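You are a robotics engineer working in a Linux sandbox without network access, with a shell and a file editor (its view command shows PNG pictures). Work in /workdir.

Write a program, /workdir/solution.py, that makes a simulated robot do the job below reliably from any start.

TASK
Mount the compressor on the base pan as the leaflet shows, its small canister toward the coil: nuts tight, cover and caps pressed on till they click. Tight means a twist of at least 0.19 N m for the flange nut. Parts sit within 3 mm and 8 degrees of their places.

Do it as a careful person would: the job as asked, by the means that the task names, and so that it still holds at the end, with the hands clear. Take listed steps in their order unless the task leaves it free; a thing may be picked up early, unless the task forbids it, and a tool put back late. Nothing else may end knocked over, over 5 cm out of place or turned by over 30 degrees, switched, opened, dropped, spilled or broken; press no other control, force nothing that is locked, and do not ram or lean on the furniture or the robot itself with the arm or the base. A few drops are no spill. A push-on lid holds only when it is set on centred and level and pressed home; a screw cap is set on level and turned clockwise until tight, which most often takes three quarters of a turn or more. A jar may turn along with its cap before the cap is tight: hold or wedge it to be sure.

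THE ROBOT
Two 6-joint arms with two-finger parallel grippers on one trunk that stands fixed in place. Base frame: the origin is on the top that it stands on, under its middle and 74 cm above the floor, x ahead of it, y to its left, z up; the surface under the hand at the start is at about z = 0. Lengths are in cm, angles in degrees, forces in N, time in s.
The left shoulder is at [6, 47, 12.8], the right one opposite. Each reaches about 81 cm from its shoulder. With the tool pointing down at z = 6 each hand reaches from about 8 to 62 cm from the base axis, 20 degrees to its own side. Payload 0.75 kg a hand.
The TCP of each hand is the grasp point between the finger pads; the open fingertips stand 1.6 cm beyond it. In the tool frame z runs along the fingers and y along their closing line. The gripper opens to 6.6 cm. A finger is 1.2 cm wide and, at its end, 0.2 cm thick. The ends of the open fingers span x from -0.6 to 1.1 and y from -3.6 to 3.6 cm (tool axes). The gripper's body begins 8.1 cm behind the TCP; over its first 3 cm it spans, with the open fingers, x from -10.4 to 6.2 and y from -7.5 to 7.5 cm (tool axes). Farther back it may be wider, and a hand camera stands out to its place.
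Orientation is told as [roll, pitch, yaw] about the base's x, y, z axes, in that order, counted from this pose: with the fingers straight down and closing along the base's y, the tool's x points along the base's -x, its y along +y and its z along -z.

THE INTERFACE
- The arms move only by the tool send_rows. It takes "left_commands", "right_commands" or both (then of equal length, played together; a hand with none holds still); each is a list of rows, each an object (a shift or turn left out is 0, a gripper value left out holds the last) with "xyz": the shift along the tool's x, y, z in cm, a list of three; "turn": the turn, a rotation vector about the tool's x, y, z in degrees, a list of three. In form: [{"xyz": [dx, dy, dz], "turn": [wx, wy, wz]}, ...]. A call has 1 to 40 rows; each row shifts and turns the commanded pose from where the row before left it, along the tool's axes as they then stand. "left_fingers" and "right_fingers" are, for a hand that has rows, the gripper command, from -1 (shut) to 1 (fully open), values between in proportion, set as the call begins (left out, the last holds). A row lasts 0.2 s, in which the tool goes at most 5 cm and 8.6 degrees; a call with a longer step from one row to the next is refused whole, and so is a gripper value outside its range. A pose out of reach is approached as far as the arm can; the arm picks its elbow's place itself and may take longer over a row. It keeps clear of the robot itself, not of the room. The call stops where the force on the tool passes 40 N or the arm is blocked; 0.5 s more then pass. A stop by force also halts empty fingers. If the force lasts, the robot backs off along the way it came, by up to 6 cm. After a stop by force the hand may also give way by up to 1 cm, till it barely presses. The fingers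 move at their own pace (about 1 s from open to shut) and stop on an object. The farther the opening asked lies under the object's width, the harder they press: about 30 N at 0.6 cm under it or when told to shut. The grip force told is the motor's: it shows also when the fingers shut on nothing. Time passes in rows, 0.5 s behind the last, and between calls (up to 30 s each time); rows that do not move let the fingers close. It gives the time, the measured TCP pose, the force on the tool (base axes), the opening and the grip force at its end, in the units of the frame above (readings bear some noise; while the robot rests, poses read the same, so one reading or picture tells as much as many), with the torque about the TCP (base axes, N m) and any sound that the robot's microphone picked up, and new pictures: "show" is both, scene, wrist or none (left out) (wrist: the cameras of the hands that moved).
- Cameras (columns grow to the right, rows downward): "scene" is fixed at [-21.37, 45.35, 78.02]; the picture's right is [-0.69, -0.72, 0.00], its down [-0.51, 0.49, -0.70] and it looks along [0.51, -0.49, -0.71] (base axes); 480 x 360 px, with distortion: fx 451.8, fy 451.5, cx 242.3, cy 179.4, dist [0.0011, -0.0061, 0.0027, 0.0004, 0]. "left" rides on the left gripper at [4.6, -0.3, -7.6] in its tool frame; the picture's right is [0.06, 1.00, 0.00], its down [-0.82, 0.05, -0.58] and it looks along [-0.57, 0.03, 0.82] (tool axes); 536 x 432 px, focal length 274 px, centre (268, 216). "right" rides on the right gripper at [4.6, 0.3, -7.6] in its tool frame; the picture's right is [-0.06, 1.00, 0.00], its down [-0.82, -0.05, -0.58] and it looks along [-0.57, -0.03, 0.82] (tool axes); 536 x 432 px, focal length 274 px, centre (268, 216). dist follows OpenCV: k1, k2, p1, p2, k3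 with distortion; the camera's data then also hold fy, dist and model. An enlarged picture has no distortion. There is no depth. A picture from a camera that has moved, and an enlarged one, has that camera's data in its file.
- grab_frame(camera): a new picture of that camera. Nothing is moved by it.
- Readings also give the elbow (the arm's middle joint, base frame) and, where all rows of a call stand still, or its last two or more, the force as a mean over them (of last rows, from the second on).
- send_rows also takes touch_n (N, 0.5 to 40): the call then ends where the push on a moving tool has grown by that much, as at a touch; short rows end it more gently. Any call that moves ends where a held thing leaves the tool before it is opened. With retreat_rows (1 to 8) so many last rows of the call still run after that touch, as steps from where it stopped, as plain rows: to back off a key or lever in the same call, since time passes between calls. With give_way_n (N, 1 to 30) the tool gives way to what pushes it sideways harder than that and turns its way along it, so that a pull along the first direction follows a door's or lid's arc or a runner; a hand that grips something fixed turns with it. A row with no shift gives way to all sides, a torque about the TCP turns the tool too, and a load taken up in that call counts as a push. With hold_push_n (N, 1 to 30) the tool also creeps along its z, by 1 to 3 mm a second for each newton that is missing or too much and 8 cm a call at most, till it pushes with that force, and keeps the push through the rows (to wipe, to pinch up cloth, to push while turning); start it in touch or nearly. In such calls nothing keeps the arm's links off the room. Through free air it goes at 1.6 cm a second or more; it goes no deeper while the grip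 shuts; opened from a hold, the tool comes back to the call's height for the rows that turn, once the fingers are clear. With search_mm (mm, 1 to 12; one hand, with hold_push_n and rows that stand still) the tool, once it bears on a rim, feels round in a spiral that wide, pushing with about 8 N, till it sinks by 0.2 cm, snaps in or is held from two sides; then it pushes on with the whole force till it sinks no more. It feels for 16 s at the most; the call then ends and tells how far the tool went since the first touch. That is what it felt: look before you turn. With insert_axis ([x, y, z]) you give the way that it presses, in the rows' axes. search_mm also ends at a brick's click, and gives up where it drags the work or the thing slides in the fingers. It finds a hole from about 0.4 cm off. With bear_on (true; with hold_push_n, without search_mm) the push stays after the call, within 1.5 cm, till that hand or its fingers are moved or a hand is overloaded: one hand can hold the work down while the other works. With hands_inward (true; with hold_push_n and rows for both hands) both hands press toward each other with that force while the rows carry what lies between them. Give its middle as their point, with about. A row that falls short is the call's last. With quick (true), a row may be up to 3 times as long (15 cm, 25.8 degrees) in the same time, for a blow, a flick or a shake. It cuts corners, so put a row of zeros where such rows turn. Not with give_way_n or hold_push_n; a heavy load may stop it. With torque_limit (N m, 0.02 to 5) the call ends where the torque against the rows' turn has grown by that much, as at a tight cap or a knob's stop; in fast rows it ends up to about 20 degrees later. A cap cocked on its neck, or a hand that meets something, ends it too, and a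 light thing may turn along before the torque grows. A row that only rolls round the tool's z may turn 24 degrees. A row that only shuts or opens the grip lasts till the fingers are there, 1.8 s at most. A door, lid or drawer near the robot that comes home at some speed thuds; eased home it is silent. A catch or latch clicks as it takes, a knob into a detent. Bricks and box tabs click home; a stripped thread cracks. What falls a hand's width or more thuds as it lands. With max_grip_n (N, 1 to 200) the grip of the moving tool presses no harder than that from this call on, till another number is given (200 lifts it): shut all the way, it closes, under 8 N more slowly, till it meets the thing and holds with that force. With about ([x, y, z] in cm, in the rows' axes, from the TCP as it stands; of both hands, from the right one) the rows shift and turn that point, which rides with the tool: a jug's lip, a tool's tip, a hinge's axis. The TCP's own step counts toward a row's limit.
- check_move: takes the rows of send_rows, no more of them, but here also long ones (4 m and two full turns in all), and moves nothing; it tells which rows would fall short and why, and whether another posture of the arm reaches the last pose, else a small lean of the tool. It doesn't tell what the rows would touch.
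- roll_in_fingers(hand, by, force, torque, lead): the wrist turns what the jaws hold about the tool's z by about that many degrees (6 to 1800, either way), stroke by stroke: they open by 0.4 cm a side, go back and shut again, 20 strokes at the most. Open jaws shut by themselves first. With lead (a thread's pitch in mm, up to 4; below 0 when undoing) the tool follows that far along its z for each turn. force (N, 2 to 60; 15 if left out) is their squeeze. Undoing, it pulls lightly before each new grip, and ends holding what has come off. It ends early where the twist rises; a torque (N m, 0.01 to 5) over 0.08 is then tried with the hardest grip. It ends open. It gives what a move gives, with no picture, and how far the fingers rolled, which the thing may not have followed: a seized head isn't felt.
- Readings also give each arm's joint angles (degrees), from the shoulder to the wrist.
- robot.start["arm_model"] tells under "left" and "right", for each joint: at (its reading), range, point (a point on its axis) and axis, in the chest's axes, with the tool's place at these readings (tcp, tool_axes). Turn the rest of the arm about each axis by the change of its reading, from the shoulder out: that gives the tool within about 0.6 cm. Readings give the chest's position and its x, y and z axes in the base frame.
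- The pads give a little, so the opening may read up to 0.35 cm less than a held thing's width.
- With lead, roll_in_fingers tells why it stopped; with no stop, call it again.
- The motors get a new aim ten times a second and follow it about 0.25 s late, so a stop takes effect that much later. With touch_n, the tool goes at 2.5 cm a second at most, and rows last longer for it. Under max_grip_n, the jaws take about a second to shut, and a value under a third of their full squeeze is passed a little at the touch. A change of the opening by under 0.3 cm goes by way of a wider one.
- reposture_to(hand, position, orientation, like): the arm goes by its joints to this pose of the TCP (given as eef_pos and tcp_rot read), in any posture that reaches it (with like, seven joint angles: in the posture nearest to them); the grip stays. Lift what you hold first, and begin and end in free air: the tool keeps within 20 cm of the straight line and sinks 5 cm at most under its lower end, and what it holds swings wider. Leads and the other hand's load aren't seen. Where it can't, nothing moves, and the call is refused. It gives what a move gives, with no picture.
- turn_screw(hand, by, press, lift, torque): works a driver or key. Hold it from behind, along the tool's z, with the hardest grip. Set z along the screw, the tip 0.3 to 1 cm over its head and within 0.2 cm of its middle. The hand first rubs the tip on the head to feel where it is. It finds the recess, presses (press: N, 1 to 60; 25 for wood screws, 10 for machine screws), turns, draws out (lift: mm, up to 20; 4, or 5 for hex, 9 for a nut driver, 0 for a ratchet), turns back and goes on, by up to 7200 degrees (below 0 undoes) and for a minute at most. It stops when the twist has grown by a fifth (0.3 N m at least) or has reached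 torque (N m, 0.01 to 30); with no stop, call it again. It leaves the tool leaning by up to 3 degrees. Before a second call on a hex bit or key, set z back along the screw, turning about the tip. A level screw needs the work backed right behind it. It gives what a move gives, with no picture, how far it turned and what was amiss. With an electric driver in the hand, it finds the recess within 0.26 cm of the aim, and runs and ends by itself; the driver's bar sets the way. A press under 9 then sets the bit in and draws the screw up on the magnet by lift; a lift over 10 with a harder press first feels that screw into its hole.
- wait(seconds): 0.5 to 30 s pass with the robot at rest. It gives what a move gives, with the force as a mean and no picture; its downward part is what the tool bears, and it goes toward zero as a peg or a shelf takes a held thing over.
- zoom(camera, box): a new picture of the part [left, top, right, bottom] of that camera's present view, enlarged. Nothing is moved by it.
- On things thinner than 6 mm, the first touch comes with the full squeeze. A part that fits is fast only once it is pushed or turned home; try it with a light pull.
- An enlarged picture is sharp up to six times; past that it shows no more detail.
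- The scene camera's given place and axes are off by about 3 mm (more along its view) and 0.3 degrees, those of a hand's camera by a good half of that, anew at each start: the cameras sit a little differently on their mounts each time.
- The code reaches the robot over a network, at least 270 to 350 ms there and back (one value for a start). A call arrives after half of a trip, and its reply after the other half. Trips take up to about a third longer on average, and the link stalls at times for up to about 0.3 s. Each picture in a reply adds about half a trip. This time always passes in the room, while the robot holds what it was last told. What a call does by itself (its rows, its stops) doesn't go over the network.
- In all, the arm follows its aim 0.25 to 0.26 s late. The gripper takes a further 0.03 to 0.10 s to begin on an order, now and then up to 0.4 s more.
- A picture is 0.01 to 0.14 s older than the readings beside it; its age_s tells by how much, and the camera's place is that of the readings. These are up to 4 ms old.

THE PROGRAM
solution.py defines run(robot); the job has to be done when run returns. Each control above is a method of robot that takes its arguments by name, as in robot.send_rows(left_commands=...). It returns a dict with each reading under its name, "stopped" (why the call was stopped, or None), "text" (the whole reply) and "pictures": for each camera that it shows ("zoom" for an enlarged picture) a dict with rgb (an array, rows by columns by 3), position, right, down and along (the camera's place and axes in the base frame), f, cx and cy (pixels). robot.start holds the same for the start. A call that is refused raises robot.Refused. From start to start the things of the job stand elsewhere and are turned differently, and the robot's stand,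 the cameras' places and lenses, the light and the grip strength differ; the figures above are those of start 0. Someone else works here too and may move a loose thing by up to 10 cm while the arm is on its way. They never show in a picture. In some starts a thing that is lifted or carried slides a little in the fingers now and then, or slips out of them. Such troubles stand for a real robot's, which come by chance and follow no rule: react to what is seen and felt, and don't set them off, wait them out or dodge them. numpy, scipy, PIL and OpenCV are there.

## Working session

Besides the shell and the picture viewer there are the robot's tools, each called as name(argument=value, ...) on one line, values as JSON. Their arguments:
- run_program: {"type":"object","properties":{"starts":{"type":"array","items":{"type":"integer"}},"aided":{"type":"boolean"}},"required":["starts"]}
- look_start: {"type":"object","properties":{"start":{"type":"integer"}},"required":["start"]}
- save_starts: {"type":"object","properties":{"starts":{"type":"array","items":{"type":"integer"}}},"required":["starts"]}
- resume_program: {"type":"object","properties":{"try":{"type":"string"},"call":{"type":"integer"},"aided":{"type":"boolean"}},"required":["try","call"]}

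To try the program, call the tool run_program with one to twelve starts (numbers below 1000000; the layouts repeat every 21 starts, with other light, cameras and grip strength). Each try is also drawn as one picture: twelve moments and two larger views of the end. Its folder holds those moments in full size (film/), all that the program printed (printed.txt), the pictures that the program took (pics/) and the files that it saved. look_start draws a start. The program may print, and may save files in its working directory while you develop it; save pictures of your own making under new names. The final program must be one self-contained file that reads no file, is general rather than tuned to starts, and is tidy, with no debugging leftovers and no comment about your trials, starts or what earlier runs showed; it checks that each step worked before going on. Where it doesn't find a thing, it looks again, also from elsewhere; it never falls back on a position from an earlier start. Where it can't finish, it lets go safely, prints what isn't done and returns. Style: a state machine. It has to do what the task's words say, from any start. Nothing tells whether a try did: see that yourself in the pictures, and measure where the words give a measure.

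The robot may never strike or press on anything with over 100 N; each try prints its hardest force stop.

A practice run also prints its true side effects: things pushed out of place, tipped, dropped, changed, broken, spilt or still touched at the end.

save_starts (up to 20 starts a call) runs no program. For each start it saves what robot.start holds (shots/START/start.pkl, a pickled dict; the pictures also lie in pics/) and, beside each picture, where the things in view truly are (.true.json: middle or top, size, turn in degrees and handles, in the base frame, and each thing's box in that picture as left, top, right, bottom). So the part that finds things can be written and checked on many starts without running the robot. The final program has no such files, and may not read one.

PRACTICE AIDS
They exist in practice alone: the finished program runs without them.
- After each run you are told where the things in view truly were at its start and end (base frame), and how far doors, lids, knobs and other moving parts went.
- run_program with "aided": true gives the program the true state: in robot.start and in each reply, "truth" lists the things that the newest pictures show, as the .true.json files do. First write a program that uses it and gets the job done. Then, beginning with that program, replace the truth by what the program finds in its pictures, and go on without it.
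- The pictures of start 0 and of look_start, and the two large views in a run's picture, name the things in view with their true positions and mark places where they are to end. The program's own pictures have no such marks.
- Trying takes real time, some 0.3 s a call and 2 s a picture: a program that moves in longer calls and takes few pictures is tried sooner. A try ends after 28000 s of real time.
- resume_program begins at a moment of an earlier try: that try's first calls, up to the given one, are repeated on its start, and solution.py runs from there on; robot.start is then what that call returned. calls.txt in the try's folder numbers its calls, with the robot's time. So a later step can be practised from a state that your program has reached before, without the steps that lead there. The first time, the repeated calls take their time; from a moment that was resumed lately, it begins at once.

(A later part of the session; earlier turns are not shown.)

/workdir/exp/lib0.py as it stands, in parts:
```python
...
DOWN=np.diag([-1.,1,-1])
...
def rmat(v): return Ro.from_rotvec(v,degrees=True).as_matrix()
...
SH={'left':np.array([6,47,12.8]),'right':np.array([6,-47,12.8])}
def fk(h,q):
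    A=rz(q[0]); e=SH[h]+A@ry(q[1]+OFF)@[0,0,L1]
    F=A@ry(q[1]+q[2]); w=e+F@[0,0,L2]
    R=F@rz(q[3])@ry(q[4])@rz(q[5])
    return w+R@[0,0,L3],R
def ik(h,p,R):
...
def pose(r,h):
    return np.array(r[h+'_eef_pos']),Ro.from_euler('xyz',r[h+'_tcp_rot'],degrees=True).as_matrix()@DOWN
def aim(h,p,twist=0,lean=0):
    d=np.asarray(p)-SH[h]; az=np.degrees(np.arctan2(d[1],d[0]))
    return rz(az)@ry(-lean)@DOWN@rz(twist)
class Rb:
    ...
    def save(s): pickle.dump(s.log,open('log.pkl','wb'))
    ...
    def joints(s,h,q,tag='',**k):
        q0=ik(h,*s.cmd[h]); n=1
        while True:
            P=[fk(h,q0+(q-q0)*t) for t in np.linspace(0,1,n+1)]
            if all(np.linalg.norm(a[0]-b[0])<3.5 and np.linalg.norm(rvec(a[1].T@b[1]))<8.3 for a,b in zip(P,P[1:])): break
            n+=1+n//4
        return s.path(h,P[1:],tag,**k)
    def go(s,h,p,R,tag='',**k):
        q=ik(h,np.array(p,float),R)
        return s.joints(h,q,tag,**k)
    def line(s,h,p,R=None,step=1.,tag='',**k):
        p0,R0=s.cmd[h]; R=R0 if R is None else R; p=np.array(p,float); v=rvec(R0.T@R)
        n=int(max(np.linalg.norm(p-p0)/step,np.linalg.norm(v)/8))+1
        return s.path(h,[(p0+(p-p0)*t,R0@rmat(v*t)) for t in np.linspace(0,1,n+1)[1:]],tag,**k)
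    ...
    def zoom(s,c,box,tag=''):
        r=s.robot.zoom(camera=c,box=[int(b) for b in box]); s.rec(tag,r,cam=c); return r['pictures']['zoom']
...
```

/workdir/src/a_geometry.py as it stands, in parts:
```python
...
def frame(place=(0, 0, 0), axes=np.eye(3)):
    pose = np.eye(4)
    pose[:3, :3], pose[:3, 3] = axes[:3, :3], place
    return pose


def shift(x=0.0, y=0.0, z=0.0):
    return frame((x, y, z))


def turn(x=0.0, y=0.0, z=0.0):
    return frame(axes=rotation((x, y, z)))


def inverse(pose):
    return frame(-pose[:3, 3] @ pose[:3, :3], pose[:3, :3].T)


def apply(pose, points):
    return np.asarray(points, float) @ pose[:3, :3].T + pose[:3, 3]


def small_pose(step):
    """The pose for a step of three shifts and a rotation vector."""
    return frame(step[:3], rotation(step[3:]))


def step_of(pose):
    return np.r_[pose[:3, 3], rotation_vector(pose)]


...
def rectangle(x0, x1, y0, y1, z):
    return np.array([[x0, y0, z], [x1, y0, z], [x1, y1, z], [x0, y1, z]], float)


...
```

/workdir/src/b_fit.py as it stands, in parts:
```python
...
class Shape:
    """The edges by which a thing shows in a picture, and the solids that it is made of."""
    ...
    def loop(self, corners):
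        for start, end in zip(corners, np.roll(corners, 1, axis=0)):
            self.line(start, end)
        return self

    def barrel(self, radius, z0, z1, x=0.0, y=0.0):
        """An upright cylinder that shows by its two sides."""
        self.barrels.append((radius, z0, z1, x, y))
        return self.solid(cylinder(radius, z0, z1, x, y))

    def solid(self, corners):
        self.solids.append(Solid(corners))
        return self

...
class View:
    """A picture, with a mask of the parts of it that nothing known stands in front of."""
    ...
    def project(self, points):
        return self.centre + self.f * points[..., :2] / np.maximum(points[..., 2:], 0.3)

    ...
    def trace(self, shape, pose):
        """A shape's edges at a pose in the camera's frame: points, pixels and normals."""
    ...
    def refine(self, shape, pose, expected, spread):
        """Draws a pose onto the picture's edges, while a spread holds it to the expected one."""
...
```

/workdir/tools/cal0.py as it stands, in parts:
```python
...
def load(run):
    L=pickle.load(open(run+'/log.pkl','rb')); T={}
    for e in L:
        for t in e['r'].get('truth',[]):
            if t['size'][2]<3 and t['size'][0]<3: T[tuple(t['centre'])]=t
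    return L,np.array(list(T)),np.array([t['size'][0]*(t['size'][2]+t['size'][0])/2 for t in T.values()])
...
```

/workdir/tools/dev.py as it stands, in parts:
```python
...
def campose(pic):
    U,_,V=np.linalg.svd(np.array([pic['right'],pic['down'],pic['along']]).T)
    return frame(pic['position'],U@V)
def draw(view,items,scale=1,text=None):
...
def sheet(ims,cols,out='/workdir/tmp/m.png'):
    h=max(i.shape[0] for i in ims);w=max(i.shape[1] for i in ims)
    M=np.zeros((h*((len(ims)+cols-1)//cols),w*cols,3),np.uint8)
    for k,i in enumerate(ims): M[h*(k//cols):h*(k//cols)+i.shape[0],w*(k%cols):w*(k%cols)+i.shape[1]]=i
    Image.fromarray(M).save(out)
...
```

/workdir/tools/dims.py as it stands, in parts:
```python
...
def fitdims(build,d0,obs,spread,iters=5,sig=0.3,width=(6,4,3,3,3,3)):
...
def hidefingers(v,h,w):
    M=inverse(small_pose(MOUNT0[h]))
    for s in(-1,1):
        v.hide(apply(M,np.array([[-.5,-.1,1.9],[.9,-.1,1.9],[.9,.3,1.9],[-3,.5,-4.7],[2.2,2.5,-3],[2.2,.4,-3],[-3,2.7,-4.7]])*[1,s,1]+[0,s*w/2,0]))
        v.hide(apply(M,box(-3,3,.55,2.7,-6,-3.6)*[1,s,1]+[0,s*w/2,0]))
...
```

```bash
cd /workdir && cat > exp/e4.py <<'EOF'
MOUNT0={'left':np.array([4.645,-.279,-7.679,-28.103,-26.434,83.636]),'right':np.array([4.645,.286,-7.562,-26.908,-28.515,90.211])}
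def run(robot):
    b=Rb(robot); rng=np.random.default_rng(1)
    for h in SH: b.cmd[h]=(b.cmd[h][0],DOWN)
    T={t['name']:np.array(t['centre']) for t in robot.start['truth']}
    pan=T['base pan']*[1,1,0]; corners=pan+np.array([[x,y,0] for x in(-10,10) for y in(-12,12)]+[[9,-10,8],[9,10,8]])
    def pix(h,p,R):
        C=R@rmat(MOUNT0[h][3:]); d=(corners-p-R@MOUNT0[h][:3])@C
        return d[:,:2]/np.maximum(d[:,2:],.1)*274+[268,216]
    def shot(h,tag):
        u=pix(h,*pose(b.r,h)); c=(u.min(0)+u.max(0))/2; s=min(1,((u.max(0)-u.min(0)+50)/[536,432]).max()); half=s*np.array([268,216]); c=np.clip(c,half,[536,432]-half)
        b.zoom(h,np.r_[c-half,c+half],tag)
    try:
        b.line('right',[36,-47,30])
        for h in ['left','right']:
            sg=1 if h=='left' else -1; P=[]
            while len(P)<44:
                p=np.array([rng.uniform(8,42),sg*rng.uniform(-8,52),rng.uniform(22 if h=='right' else 17,38)])
                if np.hypot(*p[:2])<24: continue
                R=rmat([*rng.normal(0,20,2),0])@aim(h,p,rng.uniform(-170,170)); q=ik(h,p,R)
                if q is None or not(25<q[4]<120 and 28<q[2]<150 and abs(q[3])<60 and abs(q[5])<168) or R[2,2]>-.8 or np.hypot(*(p-SH[h])[:2])<22 or np.hypot(*(p-20*R[:,2])[:2])<20 or abs(q[0])>75: continue
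                u=pix(h,p,R)
                if u.min()<5 or u[:,0].max()>530 or u[:,1].max()>350: continue
                P.append(q)
            P.sort(key=lambda q:q[5]+rng.normal(0,50))
            for q in P: b.joints(h,q,'go'); shot(h,'cal')
            q=min(P,key=lambda q:abs(q[5])+abs(q[3])+np.linalg.norm(fk(h,q)[0]-pan)*3); b.joints(h,q,'go'); shot(h,'cal')
            for j in range(6):
                for s in (1,-1):
                    b.joints(h,q+np.eye(6)[j]*4*s,'go'); b.joints(h,q,'go'); shot(h,f'back{j}')
            b.go(h,[36,sg*47,30],DOWN)
    finally: b.save()
EOF
cat exp/lib0.py exp/e4.py > solution.py
python3 - <<'EOF'
import json,glob
for s in range(20):
    N=set()
    for f in glob.glob(f'/workdir/shots/{s}/pics/*.true.json'):
        for t in json.load(open(f))['things']:
            if t['name'] in('base pan','compressor') or 'leaf' in t['name']: N.add((t['name'][:4],tuple(t['centre'][:2])))
    print(s,sorted(N))
EOF
```

```text
0 [('base', (31.0, 0.0)), ('comp', (38.5, 27.5))]
1 [('base', (31.0, 0.0)), ('comp', (29.8, 25.1)), ('leaf', (64.1, -7.9))]
2 [('base', (31.0, -5.0)), ('comp', (36.4, 20.9)), ('leaf', (60.9, 4.0))]
3 [('comp', (20.4, 23.8))]
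4 [('base', (26.0, -5.0)), ('comp', (36.2, 26.4)), ('leaf', (53.6, -9.3))]
5 [('base', (31.0, 0.0)), ('comp', (29.2, 26.5)), ('leaf', (58.2, 8.8))]
6 [('base', (31.0, -10.0)), ('comp', (7.8, 21.1)), ('leaf', (66.1, -10.1))]
7 [('base', (26.0, -5.0)), ('comp', (34.0, 35.9)), ('leaf', (57.5, -3.5))]
8 [('base', (31.0, 0.0)), ('comp', (29.0, 24.8)), ('leaf', (61.0, -10.7))]
9 [('base', (31.0, 10.0)), ('comp', (8.6, 21.7))]
10 [('base', (31.0, -5.0)), ('comp', (9.6, 14.8)), ('leaf', (56.0, -2.1))]
11 [('base', (31.0, -10.0)), ('comp', (29.9, 13.6)), ('leaf', (63.4, -21.4))]
12 [('base', (31.0, -5.0)), ('comp', (22.2, 20.0)), ('leaf', (65.8, -7.6))]
13 [('base', (31.0, 0.0)), ('comp', (28.6, 26.6)), ('leaf', (62.6, 0.5))]
14 [('base', (21.0, -5.0)), ('comp', (9.8, 21.0)), ('leaf', (51.3, -4.9))]
15 [('base', (26.0, -5.0)), ('comp', (37.2, 23.6)), ('leaf', (59.7, -6.1))]
16 [('base', (31.0, 0.0)), ('comp', (25.1, 23.7)), ('leaf', (59.6, -3.4))]
17 [('comp', (24.0, 24.8))]
18 [('base', (31.0, -10.0)), ('comp', (29.5, 12.6)), ('leaf', (64.6, -6.8))]
19 [('base', (31.0, 0.0)), ('comp', (39.8, 20.3)), ('leaf', (63.0, -8.3))]
```

run_program(starts=[0,1,13], aided=true)

```text
start 0: the program ran to its end; ended at 368 s after 255 calls; force stops 0; side effects: none; picture: runs/008_start0/film.png
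truly, at the start (base frame, cm): compressor middle [38.5, 27.5, 6.4], turned 152.0 degrees; rubber grommet middle [27.0, -42.8, 0.8], turned 110.0 degrees; rubber grommet middle [17.5, -2.9, 0.8], turned -34.0 degrees; rubber grommet middle [18.1, -37.2, 0.8], turned -156.0 degrees; overload protector middle [5.7, 9.2, 0.7], turned -12.0 degrees; flange nut middle [31.7, -24.2, 0.5], turned -59.0 degrees; flange nut middle [47.3, -3.6, 0.5], turned -6.0 degrees; terminal cover middle [16.1, 5.2, 1.2], turned 95.0 degrees; red pipe cap middle [22.9, 19.3, 0.8], turned -128.0 degrees; blue pipe cap middle [23.7, 32.9, 0.8], turned 119.0 degrees; nut driver middle [33.0, -39.0, 9.3], turned -90.0 degrees; base pan middle [31.0, 0.0, 3.9], turned -90.0 degrees
truly, at the end (base frame, cm): compressor middle [38.5, 27.5, 6.4], turned 152.0 degrees; rubber grommet middle [27.0, -42.8, 0.8], turned 110.0 degrees; rubber grommet middle [17.5, -2.9, 0.8], turned -34.0 degrees; rubber grommet middle [18.1, -37.2, 0.8], turned -156.0 degrees; overload protector middle [5.7, 9.2, 0.7], turned -12.0 degrees; flange nut middle [31.7, -24.2, 0.5], turned -59.0 degrees; flange nut middle [47.3, -3.6, 0.5], turned -6.0 degrees; flange nut middle [45.1, -10.4, 0.5], turned -61.0 degrees; terminal cover middle [16.1, 5.2, 1.2], turned 95.0 degrees; red pipe cap middle [22.9, 19.3, 0.8], turned -128.0 degrees; blue pipe cap middle [23.7, 32.9, 0.8], turned 119.0 degrees; nut driver middle [33.0, -39.0, 9.3], turned -90.0 degrees

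start 1: the program ran to its end; ended at 384 s after 256 calls; force stops 0; side effects: none; picture: runs/008_start1/film.png
truly, at the start (base frame, cm): compressor middle [29.8, 25.1, 6.4], turned -49.0 degrees; rubber grommet middle [30.0, -28.4, 0.8], turned 36.0 degrees; rubber grommet middle [8.8, -3.0, 0.8], turned -43.0 degrees; rubber grommet middle [16.6, -24.7, 0.8], turned -34.0 degrees; overload protector middle [36.2, 38.0, 0.7], turned -98.0 degrees; flange nut middle [14.6, -15.2, 0.5], turned -160.0 degrees; flange nut middle [13.8, -33.0, 0.5], turned 160.0 degrees; flange nut middle [37.9, -21.7, 0.5], turned 175.0 degrees; terminal cover middle [45.6, 28.0, 1.2], turned 99.0 degrees; red pipe cap middle [47.2, 10.7, 0.8], turned -160.0 degrees; blue pipe cap middle [44.8, 36.4, 0.8], turned -168.0 degrees; base pan middle [31.0, 0.0, 3.9], turned -90.0 degrees; leaflet middle [64.1, -7.9, 13.3], turned -84.0 degrees; nut driver middle [33.0, -39.0, 9.3], turned -90.0 degrees
truly, at the end (base frame, cm): compressor middle [29.8, 25.1, 6.4], turned -49.0 degrees; rubber grommet middle [30.0, -28.4, 0.8], turned 36.0 degrees; rubber grommet middle [8.8, -3.0, 0.8], turned -43.0 degrees; rubber grommet middle [16.6, -24.7, 0.8], turned -34.0 degrees; overload protector middle [36.2, 38.0, 0.7], turned -98.0 degrees; flange nut middle [14.6, -15.2, 0.5], turned -160.0 degrees; flange nut middle [13.8, -33.0, 0.5], turned 160.0 degrees; flange nut middle [37.9, -21.7, 0.5], turned 175.0 degrees; terminal cover middle [45.6, 28.0, 1.2], turned 99.0 degrees; red pipe cap middle [47.2, 10.7, 0.8], turned -160.0 degrees; blue pipe cap middle [44.8, 36.4, 0.8], turned -168.0 degrees; nut driver middle [33.0, -39.0, 9.3], turned -90.0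 degrees

start 13: the program ran to its end; ended at 363 s after 256 calls; force stops 0; side effects: none; picture: runs/008_start13/film.png
truly, at the start (base frame, cm): compressor middle [28.6, 26.6, 6.4], turned 28.0 degrees; rubber grommet middle [15.3, -15.2, 0.8], turned 157.0 degrees; rubber grommet middle [16.6, -36.2, 0.8], turned 105.0 degrees; rubber grommet middle [13.8, -10.5, 0.8], turned -170.0 degrees; overload protector middle [46.8, 27.6, 0.7], turned -65.0 degrees; flange nut middle [36.8, -20.8, 0.5], turned 138.0 degrees; flange nut middle [46.2, -10.4, 0.5], turned -67.0 degrees; terminal cover middle [47.6, 43.5, 1.2], turned 28.0 degrees; red pipe cap middle [50.4, 29.4, 0.8], turned -33.0 degrees; blue pipe cap middle [31.4, 46.2, 0.8], turned 156.0 degrees; base pan middle [31.0, 0.0, 3.9], turned -90.0 degrees; leaflet middle [62.6, 0.5, 13.3], turned -81.0 degrees; nut driver middle [33.0, -39.0, 9.3], turned -90.0 degrees
truly, at the end (base frame, cm): compressor middle [28.6, 26.6, 6.4], turned 28.0 degrees; rubber grommet middle [15.3, -15.2, 0.8], turned 157.0 degrees; rubber grommet middle [16.6, -36.2, 0.8], turned 105.0 degrees; rubber grommet middle [13.8, -10.5, 0.8], turned -170.0 degrees; overload protector middle [46.8, 27.6, 0.7], turned -65.0 degrees; flange nut middle [36.8, -20.8, 0.5], turned 138.0 degrees; flange nut middle [46.2, -10.4, 0.5], turned -67.0 degrees; terminal cover middle [47.6, 43.5, 1.2], turned 28.0 degrees; red pipe cap middle [50.4, 29.4, 0.8], turned -33.0 degrees; blue pipe cap middle [31.4, 46.2, 0.8], turned 156.0 degrees; nut driver middle [33.0, -39.0, 9.3], turned -90.0 degrees
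```

```bash
cd /workdir && cat > tmp/cal1.py <<'EOF'
__name__='x'; exec(open('/workdir/tmp/tpan.py').read())
d0=dict(H=1.4,x0=7,x1=9.5,cy=9.7,cz=7.55,sx=-2,R=5.8,sz=3.2,t=.3,fl=.3)
S=pan(**d0); D=[]; obs=[]
for st in (0,1,13):
    L=pickle.load(open(f'runs/008_start{st}/log.pkl','rb'))
    for h in HANDS:
        E=np.eye(4); first=True
        for e in L:
            if e.get('cam')!=h: continue
            pic=e['r']['pictures']['zoom']; v=View(pic,h); hidefingers(v,h,6.6)
            C=campose(pic); P=inverse(C@E)@shift(31,0,0)
            f=v.fit(S,[shift(*(P[:3,3]*k))@P@turn(z=y) for k in(0,-.02,.02) for y in ((0,-2,2,-4,4,-6,6) if first else (0,-1,1,-2,2))],4 if first else 2.5,[3]*3+[5]*3,3)
            for _ in range(2): f=v.refine(S,f.pose,f.pose,[3]*3+[5]*3)
            Ct=shift(31,0,0)@inverse(f.pose)
            if f.quality>.5: E=inverse(C)@Ct; first=False
            D.append(dict(st=st,h=h,tag=e['tag'],C=C,Ct=Ct,N=f.normal,Q=f.quality,state={k:x for k,x in e['state'].items() if k not in('truth','text')},cmd=e['cmd'][h]))
            if len(D)%12==0: obs.append([v,f.pose,f.pose,{}])
        X=np.array([step_of(small_pose(MOUNT0[h])@inverse(d['C'])@d['Ct']@inverse(small_pose(MOUNT0[h]))) for d in D if d['st']==st and d['h']==h])
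        print(st,h,X.mean(0),X.std(0),np.percentile([d['Q'] for d in D[-57:]],[0,10,50]))
pickle.dump(D,open('tmp/cal1.pkl','wb'))
mk=fitdims(pan,d0,obs,[1]*3+[2]*3)
sheet([draw(o[0],[(mk(),o[1])],1.2) for o in obs[::5]],3)
EOF
time python3 tmp/cal1.py
```

```text
0 left [ 0.872  0.9   -0.956  0.702  2.154  1.867] [2.074 2.399 1.561 5.563 2.872 1.626] [0.121 0.322 0.493]
0 right [ 0.612 -0.344 -1.111 -2.653  0.963  4.167] [0.979 0.845 1.361 1.255 2.381 0.532] [0.37  0.602 0.8  ]
1 left [ 1.174  1.008 -2.21   2.339 -1.603  2.647] [1.113 1.961 2.882 2.634 3.231 1.269] [0.32  0.516 0.701]
1 right [ 0.67  -0.443 -0.187 -0.657  0.239 -0.126] [1.408 0.911 1.219 1.682 1.785 0.676] [0.491 0.698 0.823]
13 left [ 0.503 -0.2   -0.534 -0.202 -1.567  4.957] [1.068 1.148 0.955 2.61  1.736 1.044] [0.325 0.677 0.824]
13 right [ 0.41  -0.518 -0.838 -1.665  0.945  0.648] [1.292 0.772 0.861 1.171 2.252 0.625] [0.595 0.692 0.822]
H=1.335(0.007), x0=6.994(0.005), x1=9.489(0.006), cy=9.685(0.007), cz=7.515(0.012), sx=-1.989(0.005), R=5.808(0.006), sz=3.147(0.012), t=0.300(0.300), fl=0.392(0.020)
Q [0.49 0.6  0.69 0.38 0.83 0.81 0.78 0.69 0.86 0.86 0.73 0.36 0.55 0.62 0.81 0.89 0.78 0.9  0.89 0.83 0.89 0.82 0.88 0.97 0.85 0.89 0.81 0.89]
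real	1m16.055s
user	1m17.229s
sys	0m1.677s
```

View /workdir/tmp/m.png

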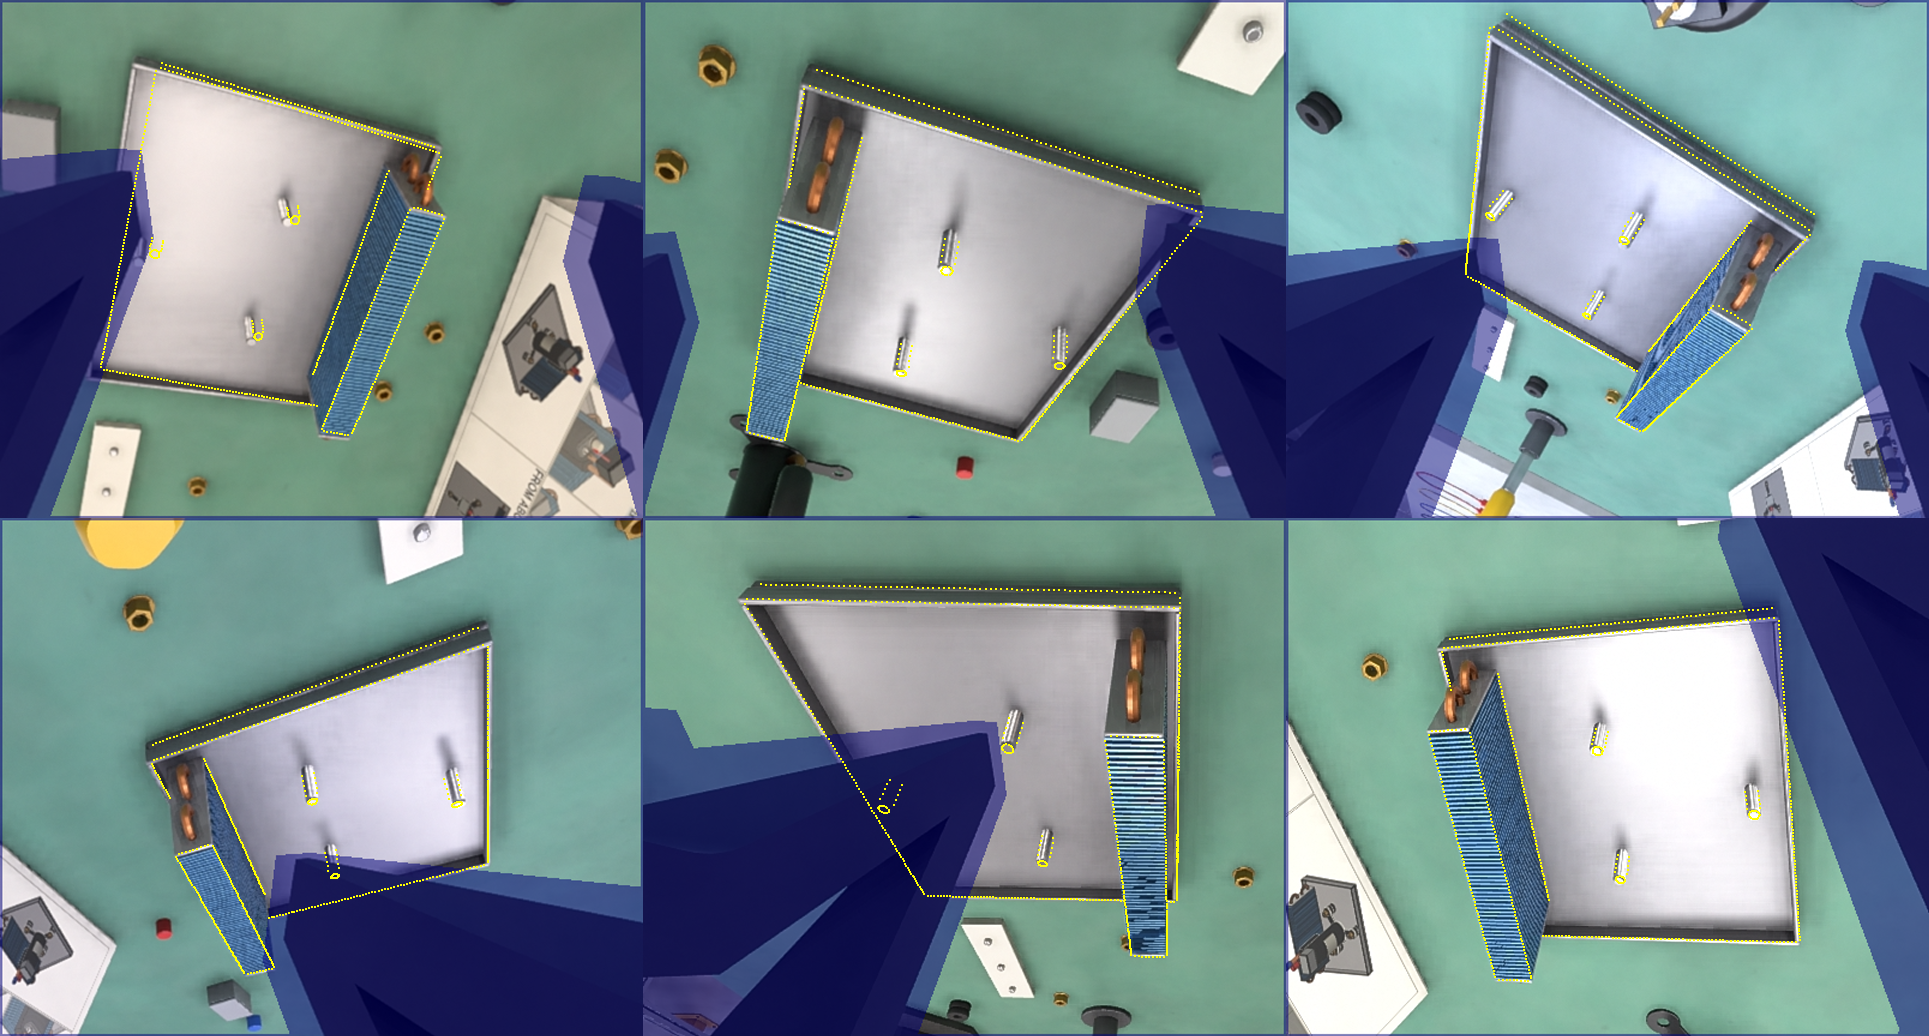

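```bash
cd /workdir && cat > tmp/cal2.py <<'EOF'
__name__='x'; exec(open('/workdir/tmp/tpan.py').read())
from scipy.optimize import least_squares
def pan2(H,x0,x1,cy,cz,sx,R,sz,t,fl,cb,z0):
    s=Shape(.25)
    s.loop(rectangle(-10,10,-12,12,H)).loop(rectangle(-10,10,-12,12,z0)).loop(rectangle(t-10,10-t,t-12,12-t,H))
    s.solid(box(-10,10,-12,12,z0,fl))
    for b in [(-10,-10+t,-12,12),(10-t,10,-12,12),(-10,10,-12,-12+t),(-10,10,12-t,12)]: s.solid(box(*b,z0,H))
    s.loop(rectangle(x0,x1,-cy,cy,cz)).line((x0,-cy,cb),(x0,cy,cb)).solid(box(x0,x1,-cy,cy,cb,cz))
    for a in(60,180,300):
        x,y=sx+R*np.cos(np.radians(a)),R*np.sin(np.radians(a)); s.barrel(.395,.3,3,x,y)
    return s
d0=dict(H=1.4,x0=7,x1=9.5,cy=9.7,cz=7.55,sx=-2,R=5.8,sz=3.2,t=.3,fl=.3,cb=.55,z0=0)
SHO={'left':np.array([6,47,12.76]),'right':np.array([6,-47,12.76])}
def FK(h,q):
    return shift(*SHO[h])@turn(z=q[0])@turn(y=q[1])@shift(6,0,30)@turn(y=q[2])@shift(z=30)@turn(z=q[3])@turn(y=q[4])@turn(z=q[5])@shift(z=19.94)
def model(d,x):
    return shift(*x[6:9])@FK(d['h'],d['q']+x[:6])@d['M']@small_pose(x[9:15])
def prep(D):
  for d in D:
    d['q']=lib0.ik(d['h'],*lib0.pose(d['state'],d['h'])); d['M']=inverse(FK(d['h'],d['q']))@d['C']
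def whiten(d,sp,sr):
    # covariance of the pan's pose error in the pan frame
    A=inverse(shift(31,0,0))@d['Ct']; Ad=np.zeros((6,6)); Ad[:3,:3]=Ad[3:,3:]=A[:3,:3]; Ad[:3,3:]=np.radians(np.cross(A[:3,3],A[:3,:3].T).T)
    return np.linalg.cholesky(np.linalg.inv(np.linalg.inv(d['N'])+Ad@np.diag([sp**2]*3+[sr**2]*3)@Ad.T)).T
def err(d,C): return step_of(shift(-31,0,0)@d['Ct']@inverse(C)@shift(31,0,0))
if len(sys.argv)>1:
  D=pickle.load(open('tmp/cal1.pkl','rb')); prep(D); S=pan2(**d0); obs=[]
  for st in (0,1,13):
    L=pickle.load(open(f'runs/008_start{st}/log.pkl','rb'))
    for h in HANDS:
        G=[d for d in D if d['st']==st and d['h']==h]; pics=[e['r']['pictures']['zoom'] for e in L if e.get('cam')==h]; x=np.zeros(15)
        for it in range(3):
            W=[whiten(d,.1,.2)*d['Q']**3 for d in G]
            x=least_squares(lambda x:np.concatenate([w@err(d,model(d,x)) for d,w in zip(G,W)]+[x[6:]]),x,loss='cauchy' if it else 'soft_l1').x
            if it==2: break
            for k,(d,pic) in enumerate(zip(G,pics)):
                v=View(pic,h); hidefingers(v,h,6.6); P=inverse(model(d,x))@shift(31,0,0)
                f=v.fit(S,[shift(*(P[:3,3]*k))@P@turn(z=y) for k in(0,-.01,.01) for y in (0,-.5,.5)],1,[.5]*3+[.7]*3,3); f=v.refine(S,f.pose,f.pose,[3]*3+[5]*3)
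                d.update(Ct=shift(31,0,0)@inverse(f.pose),N=f.normal,Q=f.quality)
                if it==1 and k%9==0: obs.append([v,f.pose,f.pose,{}])
        print(st,h,x.round(2),np.percentile([d['Q'] for d in G],[0,10,50]).round(2),np.std([err(d,model(d,x)) for d in G],0).round(2))
  pickle.dump(D,open('tmp/cal2.pkl','wb'))
  mk=fitdims(pan2,d0,obs,[1]*3+[2]*3)
  sheet([draw(o[0],[(mk(),o[1])],1.2) for o in obs[::7]],3)
EOF
time python3 tmp/cal2.py 1
```

```text
Traceback (most recent call last):
ValueError: not enough values to unpack (expected 2, got 0)

During handling of the above exception, another exception occurred:

Traceback (most recent call last):
  File "/workdir/tmp/cal2.py", line 33, in <module>
    W=[whiten(d,.1,.2)*d['Q']**3 for d in G]
       ~~~~~~^^^^^^^^^
  File "/workdir/tmp/cal2.py", line 24, in whiten
    return np.linalg.cholesky(np.linalg.inv(np.linalg.inv(d['N'])+Ad@np.diag([sp**2]*3+[sr**2]*3)@Ad.T)).T
                                            ~~~~~~~~~~~~~^^^^^^^^
numpy.linalg.LinAlgError: 0-dimensional array given. Array must be at least two-dimensional

real	0m10.884s
user	0m10.311s
sys	0m0.485s
```

```bash
cd /workdir && sed -i 's/N=f.normal,Q=f.quality)/N=f.normal+np.eye(6)*1e-3 if f.quality else np.eye(6),Q=f.quality)/' tmp/cal2.py && sed -i 's/f=v.refine(S,f.pose,f.pose,\[3\]\*3+\[5\]\*3)/f=v.refine(S,f.pose,f.pose,[1]*3+[2]*3)/' tmp/cal2.py && time python3 tmp/cal2.py 1
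```

```text
0 left [-1.44  0.62 -0.8   5.75 -1.85  0.7  -1.01 -0.28 -0.11  0.03 -0.13  0.08  0.2   0.01  0.01] [0.   0.68 0.76] [0.09 0.16 0.19 0.35 0.33 0.15]
0 right [-0.83  0.23 -0.09  2.16  2.28  3.93  0.72 -0.21  0.31 -0.08 -0.24 -0.    0.02  0.11  0.1 ] [0.67 0.71 0.76] [0.1  0.23 0.23 0.41 0.31 0.13]
1 left [ 1.61  0.37 -0.53 -4.4   1.59  3.42  0.17  0.8   0.18  0.25 -0.18  0.29 -0.13  0.06  0.04] [0.58 0.71 0.79] [0.1  0.2  0.2  0.29 0.3  0.13]
1 right [-0.09  0.34 -0.13 -0.91  0.11 -0.28 -0.25 -0.03  0.32  0.01  0.06  0.15  0.25 -0.02 -0.01] [0.67 0.72 0.79] [0.12 0.18 0.25 0.46 0.27 0.15]
13 left [ 0.97  0.04 -0.22 -2.13 -1.36  5.63 -0.62  0.51  0.05  0.15 -0.05 -0.12 -0.04 -0.02 -0.04] [0.62 0.71 0.77] [0.13 0.22 0.2  0.4  0.34 0.21]
13 right [-0.4   0.2  -0.08  0.48  1.78  0.38  0.56 -0.19  0.45 -0.2  -0.1   0.14 -0.09  0.19  0.14] [0.67 0.7  0.79] [0.1  0.24 0.28 0.45 0.3  0.16]
H=1.407(0.108), x0=7.013(0.005), x1=9.497(0.006), cy=9.704(0.006), cz=7.546(0.108), sx=-1.978(0.006), R=5.821(0.007), sz=3.200(0.300), t=0.287(0.002), fl=0.300(0.300), cb=0.565(0.109), z0=-0.073(0.108)
Q [0.76 0.76 0.75 0.85 0.64 0.79 0.75 0.8  0.69 0.79 0.83 0.74 0.76 0.76 0.74 0.72 0.85 0.86 0.56 0.75 0.83 0.79 0.76 0.78 0.84 0.83 0.83 0.84 0.77 0.74 0.83 0.85 0.63
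 0.78 0.78 0.78 0.91 0.75 0.78 0.8  0.78 0.8 ]
real	2m7.050s
user	2m10.423s
sys	0m3.035s
```

```bash
cd /workdir && cat > tmp/cal3.py <<'EOF'
import sys; sys.argv=sys.argv[:1]; exec(open('/workdir/tmp/cal2.py').read())
D=[d for d in pickle.load(open('tmp/cal2.pkl','rb')) if d['Q']>.55]; prep(D)
def frames(h,q):
    F=[shift(*SHO[h])]
    for T in [turn(z=q[0]),turn(y=q[1]),shift(6,0,30)@turn(y=q[2]),shift(z=30)@turn(z=q[3]),turn(y=q[4]),turn(z=q[5]),shift(z=19.94)]: F.append(F[-1]@T)
    return F
def tw(A):
    A=inverse(shift(31,0,0))@A; Ad=np.zeros((6,6)); Ad[:3,:3]=Ad[3:,3:]=A[:3,:3]; Ad[:3,3:]=np.radians(np.cross(A[:3,3],A[:3,:3].T).T); return Ad
AX=[5,4,4,5,4,5]
def grav(F):
    ms=[(2,.8,[1.2,0,19]),(3,.8,[0,0,8]),(4,.35,[0,0,-5]),(5,.42,[0,0,4.7]),(6,.75,[0,0,12])]
    return np.array([sum(np.cross(apply(F[k],c)-F[j+1][:3,3],[0,0,-m*.0981])@F[j+1][:3,AX[j]-3] for k,m,c in ms if k>j) for j in range(6)])
GS=[]
for st in(0,1,13):
  for h in HANDS:
    G=[d for d in D if d['st']==st and d['h']==h]; W=[whiten(d,.03,.05) for d in G]
    x=least_squares(lambda x:np.concatenate([w@err(d,model(d,x)) for d,w in zip(G,W)]+[x[6:]]),np.zeros(15),loss='soft_l1').x
    for d,w in zip(G,W):
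        F=frames(h,d['q']+x[:6]); q=d['q']; d['r']=err(d,model(d,x)); d['w']=w; J=[tw(F[j+1])[:,AX[j]] for j in range(6)]; g=grav(F); d['g']=g
        g[5]=F[6][2,1]
        d['lag']=lag=lib0.ik(h,*d['cmd'])-q; d['J']=np.array(J).T
        f={f'off{j}':J[j] for j in range(6)}
        for k in range(8):
            for j in range(6): f[f'F{k}_{"xyzabc"[j]}']=tw(F[k])[:,j]
        for j in range(6):
            f[f'gain{j}']=J[j]*q[j]/60; f[f'sin{j}']=J[j]*np.sin(np.radians(q[j])); f[f'cos{j}']=J[j]*np.cos(np.radians(q[j])); f[f'sag{j}']=J[j]*g[j]; f[f'gsign{j}']=J[j]*np.tanh(g[j]*20); f[f'dir{j}']=J[j]*np.sign(lag[j])
            f[f'W{j}']=tw(frame(F[7][:3,3]))[:,j]
        d['f']=f
    GS.append(G)
def solve(G,names):
    A=np.concatenate([d['w']@np.array([d['f'][n] for n in names]).T for d in G]); b=np.concatenate([d['w']@d['r'] for d in G]); w=np.ones(len(b))
    for _ in range(3):
        x=np.linalg.solve(A.T@(w[:,None]*A)+np.eye(len(names))*.3,A.T@(w*b)); r=b-A@x; w=1/np.sqrt(1+r**2/4)
    return np.mean(8*(np.sqrt(1+r**2/4)-1)),x
base=[f'off{j}' for j in range(6)]+['F0_x','F0_y','F0_z']+['F7_'+c for c in 'xyzab']; names=list(base)
if __name__=='x':
  print(np.round([solve(G,names)[0] for G in GS],2))
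  for it in range(9):
    c=sorted((np.mean([solve(G,names+[n])[0] for G in GS]).round(3),n) for n in D[0]['f'] if n not in names)
    names.append(c[0][1]); print([(float(a),b) for a,b in c[:5]])
  print(names[14:])
  for G in GS:
    c,x=solve(G,names); print(round(c,2),x[14:].round(2),np.std([d['r']-np.array([d['f'][n] for n in names]).T@x for d in G],0).round(2))
  for G in GS:
    B=[d for d in G if d['tag'][:4]=='back']
    print('back',[round(float(np.linalg.lstsq(a['w']@a['J'][:,[j]],a['w']@(a['r']-b['r']))[0][0]),3) for j,(a,b) in enumerate(zip(B[::2],B[1::2]))],'lag',[round(float(a['lag'][j]-b['lag'][j])/2,2) for j,(a,b) in enumerate(zip(B[::2],B[1::2]))])
EOF
time python3 tmp/cal3.py
```

```text
[1.93 2.91 2.28 2.5  2.36 2.7 ]
[(2.374, 'F2_x'), (2.374, 'F2_z'), (2.385, 'gain2'), (2.387, 'cos2'), (2.394, 'gain1')]
[(2.303, 'gain2'), (2.304, 'cos2'), (2.322, 'gain1'), (2.323, 'sin1'), (2.325, 'sag1')]
[(2.27, 'F4_y'), (2.27, 'F5_y'), (2.273, 'W4'), (2.276, 'F0_b'), (2.28, 'W5')]
[(2.231, 'F0_a'), (2.248, 'F0_b'), (2.25, 'F2_a'), (2.25, 'F4_a'), (2.252, 'W4')]
[(2.21, 'F2_a'), (2.21, 'F4_a'), (2.211, 'F0_b'), (2.213, 'W4'), (2.214, 'F1_y')]
[(2.188, 'F0_b'), (2.192, 'W4'), (2.192, 'gsign4'), (2.194, 'sin4'), (2.195, 'cos0')]
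[(2.167, 'F1_y'), (2.167, 'F2_y'), (2.167, 'F3_y'), (2.169, 'cos0'), (2.17, 'gsign4')]
[(2.149, 'cos0'), (2.149, 'gsign4'), (2.149, 'sin4'), (2.153, 'sag1'), (2.154, 'gain1')]
[(2.122, 'sag1'), (2.124, 'gain1'), (2.124, 'sin1'), (2.132, 'sag2'), (2.132, 'sin4')]
['F2_x', 'gain2', 'F4_y', 'F0_a', 'F2_a', 'F0_b', 'F1_y', 'cos0', 'sag1']
1.73 [ 0.07  0.21 -0.08  0.22 -0.06 -0.12  0.11  0.18  0.01] [0.09 0.16 0.16 0.35 0.34 0.16]
2.48 [-1.2   0.   -0.05 -0.41  0.1   0.1  -0.21  0.31 -0.04] [0.09 0.2  0.21 0.41 0.31 0.14]
1.87 [ 0.23  0.26  0.02 -0.22 -0.1  -0.34 -0.15  0.29  0.02] [0.09 0.19 0.19 0.28 0.29 0.15]
2.26 [-0.69  0.08  0.02 -0.38  0.04  0.13 -0.22  0.25 -0.04] [0.12 0.17 0.23 0.45 0.28 0.14]
2.17 [-0.2   0.15  0.08 -0.07 -0.13 -0.1  -0.07  0.17 -0.  ] [0.12 0.21 0.18 0.41 0.34 0.21]
2.22 [-0.76 -0.08 -0.45 -0.29  0.   -0.18  0.16  0.32 -0.05] [0.1  0.22 0.23 0.47 0.32 0.14]
back [0.01, 0.019, 0.025, -0.005, 0.011, 0.011] lag [-0.1, -0.82, -0.81, -0.2, -0.25, -0.57]
back [0.019, 0.035, 0.026, 0.018, -0.052, 0.101] lag [-0.22, -0.93, -0.52, -0.31, -0.43, -0.46]
back [-0.161, 0.026, 0.037, -0.002, 0.034, 0.019] lag [-0.16, -1.07, -0.44, -0.21, -0.4, -0.54]
back [0.019, -0.004, -0.019, -0.021, -0.017, -0.028] lag [-0.03, -0.54, -0.61, -0.33, -0.32, -0.44]
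back [-0.022, 0.058, 0.023, -0.235, -0.037, 0.086] lag [-0.08, -0.83, -0.52, -0.37, -0.48, -0.54]
back [0.014, 0.027, 0.009, 0.021, -0.051, 0.04] lag [-0.05, -0.85, -0.51, -0.45, -0.34, -0.34]
real	0m9.873s
user	0m9.962s
sys	0m0.068s
```

```bash
cd /workdir && sed -i "s/^if __name__=='x':/if 'QUIET' not in globals():/" tmp/cal3.py && cat > tmp/cal4.py <<'EOF'
QUIET=1; exec(open('/workdir/tmp/cal3.py').read())
def los(d):
    v=np.array([31,0,1.5])-d['Ct'][:3,3]; L=np.linalg.norm(v); v/=L; a=np.cross(v,UP); a/=np.linalg.norm(a); B=np.array([a,np.cross(v,a),v]); 
    M=np.zeros((6,6)); M[:3,:3]=M[3:,3:]=B; M[:3,3:]=B@np.radians(np.cross(np.eye(3),[0,0,1.5]).T); return M
for G in GS:
    R=np.array([los(d)@d['r'] for d in G if d['tag']=='cal']); print(R.mean(0),R.std(0), np.array([los(d)@d['r'] for d in G if d['tag']!='cal']).std(0))
    for d in G:
        d['w']=np.diag([1/.03,1/.03,1/.15,1/.4,1/.3,1/.1])@los(d); Mi=np.linalg.inv(los(d)); d['f']['b1']=Mi[:,1]; d['f']['b2']=Mi[:,2]; d['f']['b3']=Mi[:,3]
names=base+['b1','b2','b3']
print(np.round([solve(G,names)[0] for G in GS],2))
for it in range(9):
    c=sorted((np.mean([solve(G,names+[n])[0] for G in GS]).round(3),n) for n in D[0]['f'] if n not in names)
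    names.append(c[0][1]); print([(float(a),b) for a,b in c[:5]])
print(names[14:])
for G in GS:
    c,x=solve(G,names); print(round(c,2),x[14:].round(2),np.std([los(d)@(d['r']-np.array([d['f'][n] for n in names]).T@x) for d in G],0).round(3))
EOF
python3 tmp/cal4.py
```

```text
[ 0.012  0.001 -0.02  -0.086 -0.001  0.019] [0.1   0.11  0.256 0.372 0.348 0.192] [0.013 0.015 0.017 0.062 0.038 0.021]
[-0.014  0.012  0.07  -0.119 -0.077  0.032] [0.074 0.098 0.35  0.415 0.329 0.171] [0.015 0.055 0.075 0.263 0.055 0.044]
[ 0.034 -0.025 -0.06  -0.073 -0.036  0.044] [0.103 0.126 0.283 0.288 0.331 0.229] [0.02  0.077 0.043 0.066 0.044 0.018]
[-0.013  0.027  0.013 -0.161 -0.094  0.045] [0.089 0.094 0.34  0.461 0.345 0.185] [0.012 0.019 0.011 0.012 0.015 0.017]
[ 0.017  0.015 -0.034 -0.061  0.063 -0.001] [0.114 0.088 0.322 0.355 0.464 0.193] [0.027 0.106 0.043 0.115 0.03  0.038]
[-0.017  0.034  0.039 -0.178 -0.105  0.033] [0.076 0.086 0.405 0.454 0.399 0.163] [0.01  0.013 0.014 0.038 0.041 0.012]
[2.21 2.21 2.57 2.21 2.66 1.99]
[(2.256, 'W4'), (2.258, 'F0_b'), (2.281, 'sin2'), (2.284, 'F2_a'), (2.287, 'F4_a')]
[(2.229, 'sin2'), (2.238, 'F4_a'), (2.238, 'sin4'), (2.239, 'dir0'), (2.24, 'cos1')]
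[(2.211, 'dir0'), (2.213, 'F3_a'), (2.213, 'F4_a'), (2.214, 'F2_a'), (2.215, 'cos3')]
[(2.195, 'F4_a'), (2.197, 'F1_x'), (2.197, 'F2_a'), (2.197, 'dir3'), (2.198, 'F3_a')]
[(2.18, 'cos0'), (2.18, 'cos3'), (2.181, 'F1_x'), (2.181, 'F2_c'), (2.181, 'dir2')]
[(2.164, 'sin5'), (2.166, 'dir2'), (2.168, 'dir3'), (2.169, 'F1_a'), (2.169, 'cos3')]
[(2.149, 'dir2'), (2.15, 'F1_a'), (2.15, 'dir3'), (2.15, 'gsign4'), (2.151, 'sin4')]
[(2.134, 'dir3'), (2.135, 'cos3'), (2.136, 'F1_a'), (2.137, 'gsign4'), (2.138, 'F2_c')]
[(2.12, 'F1_a'), (2.121, 'cos3'), (2.123, 'gsign4'), (2.124, 'F2_c'), (2.124, 'W3')]
['b1', 'b2', 'b3', 'W4', 'sin2', 'dir0', 'F4_a', 'cos0', 'sin5', 'dir2', 'dir3', 'F1_a']
1.99 [ 0.08 -0.24 -0.03 -0.12 -0.21 -0.03 -0.07  0.1  -0.1   0.06 -0.   -0.17] [0.063 0.081 0.228 0.411 0.312 0.164]
2.08 [-0.01 -0.09 -0.31  0.09 -0.2   0.01  0.01  0.21 -0.08  0.01 -0.03  0.09] [0.053 0.077 0.32  0.406 0.3   0.144]
2.28 [ 0.05 -0.42  0.13 -0.34 -0.38  0.01  0.1   0.07 -0.03  0.07 -0.    0.08] [0.071 0.102 0.247 0.301 0.289 0.182]
2.02 [ 0.09 -0.25 -0.32  0.14 -0.33  0.02  0.07  0.35 -0.14  0.18  0.01  0.12] [0.067 0.067 0.302 0.411 0.312 0.155]
2.39 [-0.07 -0.39 -0.03 -0.15 -0.42  0.03  0.09  0.22  0.01 -0.02  0.02 -0.18] [0.083 0.084 0.28  0.373 0.44  0.168]
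1.95 [ 0.01 -0.11 -0.23  0.03 -0.12 -0.   -0.03 -0.06  0.05  0.   -0.02 -0.05] [0.057 0.061 0.368 0.404 0.364 0.14 ]
```

```bash
cd /workdir && cat > tmp/cal5.py <<'EOF'
src=open('/workdir/tmp/cal4.py').read(); a,b=src.split("names=base+"); exec(a)
S=pan2(**d0)
for d in D:
    v=View(dict(rgb=np.zeros((432,536,3)),f=274,cx=268,cy=216),d['h']); hidefingers(v,d['h'],6.6); P=inverse(d['Ct'])@shift(31,0,0)
    X,U,N=v.trace(S,P); ok=v.at(v.clear,U)>0; X,U,N=X[ok],U[ok],N[ok]
    J=np.array([((v.project(apply(P@small_pose(e*1e-3),X))-U)*N).sum(1)/1e-3 for e in np.eye(6)]).T; u=(U-v.centre)/274; r2=(u**2).sum(1,keepdims=True)
    for n,du in dict(f=u*2.74,asp=u*[2.74,0],cx=u*0+[3,0],cy=u*0+[0,3],k1=u*r2*274*.02,k2=u*r2**2*274*.02,skew=u[:,::-1]*[2.74,0]).items(): d['f'][n]=np.linalg.lstsq(J,(du*N).sum(1))[0]
exec("names=base+"+b)
EOF
python3 tmp/cal5.py | tail -17
```

```text
[2.21 2.21 2.57 2.21 2.66 1.99]
[(2.256, 'W4'), (2.258, 'F0_b'), (2.28, 'cy'), (2.281, 'sin2'), (2.284, 'F2_a')]
[(2.221, 'cy'), (2.229, 'sin2'), (2.238, 'F4_a'), (2.238, 'sin4'), (2.239, 'dir0')]
[(2.191, 'sin2'), (2.2, 'sin4'), (2.204, 'skew'), (2.205, 'dir0'), (2.205, 'gsign4')]
[(2.173, 'dir0'), (2.176, 'skew'), (2.177, 'cos3'), (2.177, 'sin5'), (2.178, 'F1_x')]
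[(2.158, 'skew'), (2.16, 'F1_x'), (2.16, 'F2_c'), (2.16, 'cos3'), (2.16, 'dir2')]
[(2.144, 'F2_c'), (2.144, 'dir2'), (2.144, 'sin5'), (2.145, 'cos3'), (2.146, 'F0_b')]
[(2.13, 'dir2'), (2.131, 'gsign4'), (2.131, 'sin5'), (2.132, 'W5'), (2.133, 'F4_a')]
[(2.117, 'W5'), (2.117, 'sin5'), (2.118, 'F4_a'), (2.118, 'cos3'), (2.119, 'dir3')]
[(2.101, 'cos3'), (2.103, 'sin5'), (2.106, 'dir3'), (2.106, 'gain0'), (2.106, 'gain5')]
['b1', 'b2', 'b3', 'W4', 'cy', 'sin2', 'dir0', 'skew', 'F2_c', 'dir2', 'W5', 'cos3']
1.98 [ 0.04 -0.32 -0.02 -0.26 -0.22 -0.12 -0.03  0.02 -0.32  0.06 -0.07  0.32] [0.065 0.084 0.22  0.387 0.292 0.163]
2.03 [-0.07 -0.07 -0.31  0.15  0.53 -0.16  0.02 -0.3  -0.08  0.   -0.04  0.32] [0.047 0.08  0.313 0.433 0.303 0.131]
2.19 [ 0.02 -0.45  0.01 -0.46 -0.13 -0.42  0.01 -0.22 -0.32  0.09 -0.41  0.7 ] [0.068 0.1   0.251 0.269 0.314 0.192]
2.11 [ 0.02 -0.23 -0.34  0.15  0.23 -0.32  0.01 -0.03  0.    0.19  0.03  0.15] [0.071 0.068 0.309 0.411 0.297 0.147]
2.35 [-0.03 -0.43  0.1  -0.19 -0.96 -0.47  0.02  0.14  0.03 -0.03 -0.1   0.5 ] [0.081 0.082 0.269 0.382 0.411 0.167]
1.94 [ 0.02 -0.07 -0.27  0.08 -0.14 -0.1   0.01 -0.19 -0.14  0.03 -0.11 -0.  ] [0.054 0.061 0.369 0.412 0.369 0.134]
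```

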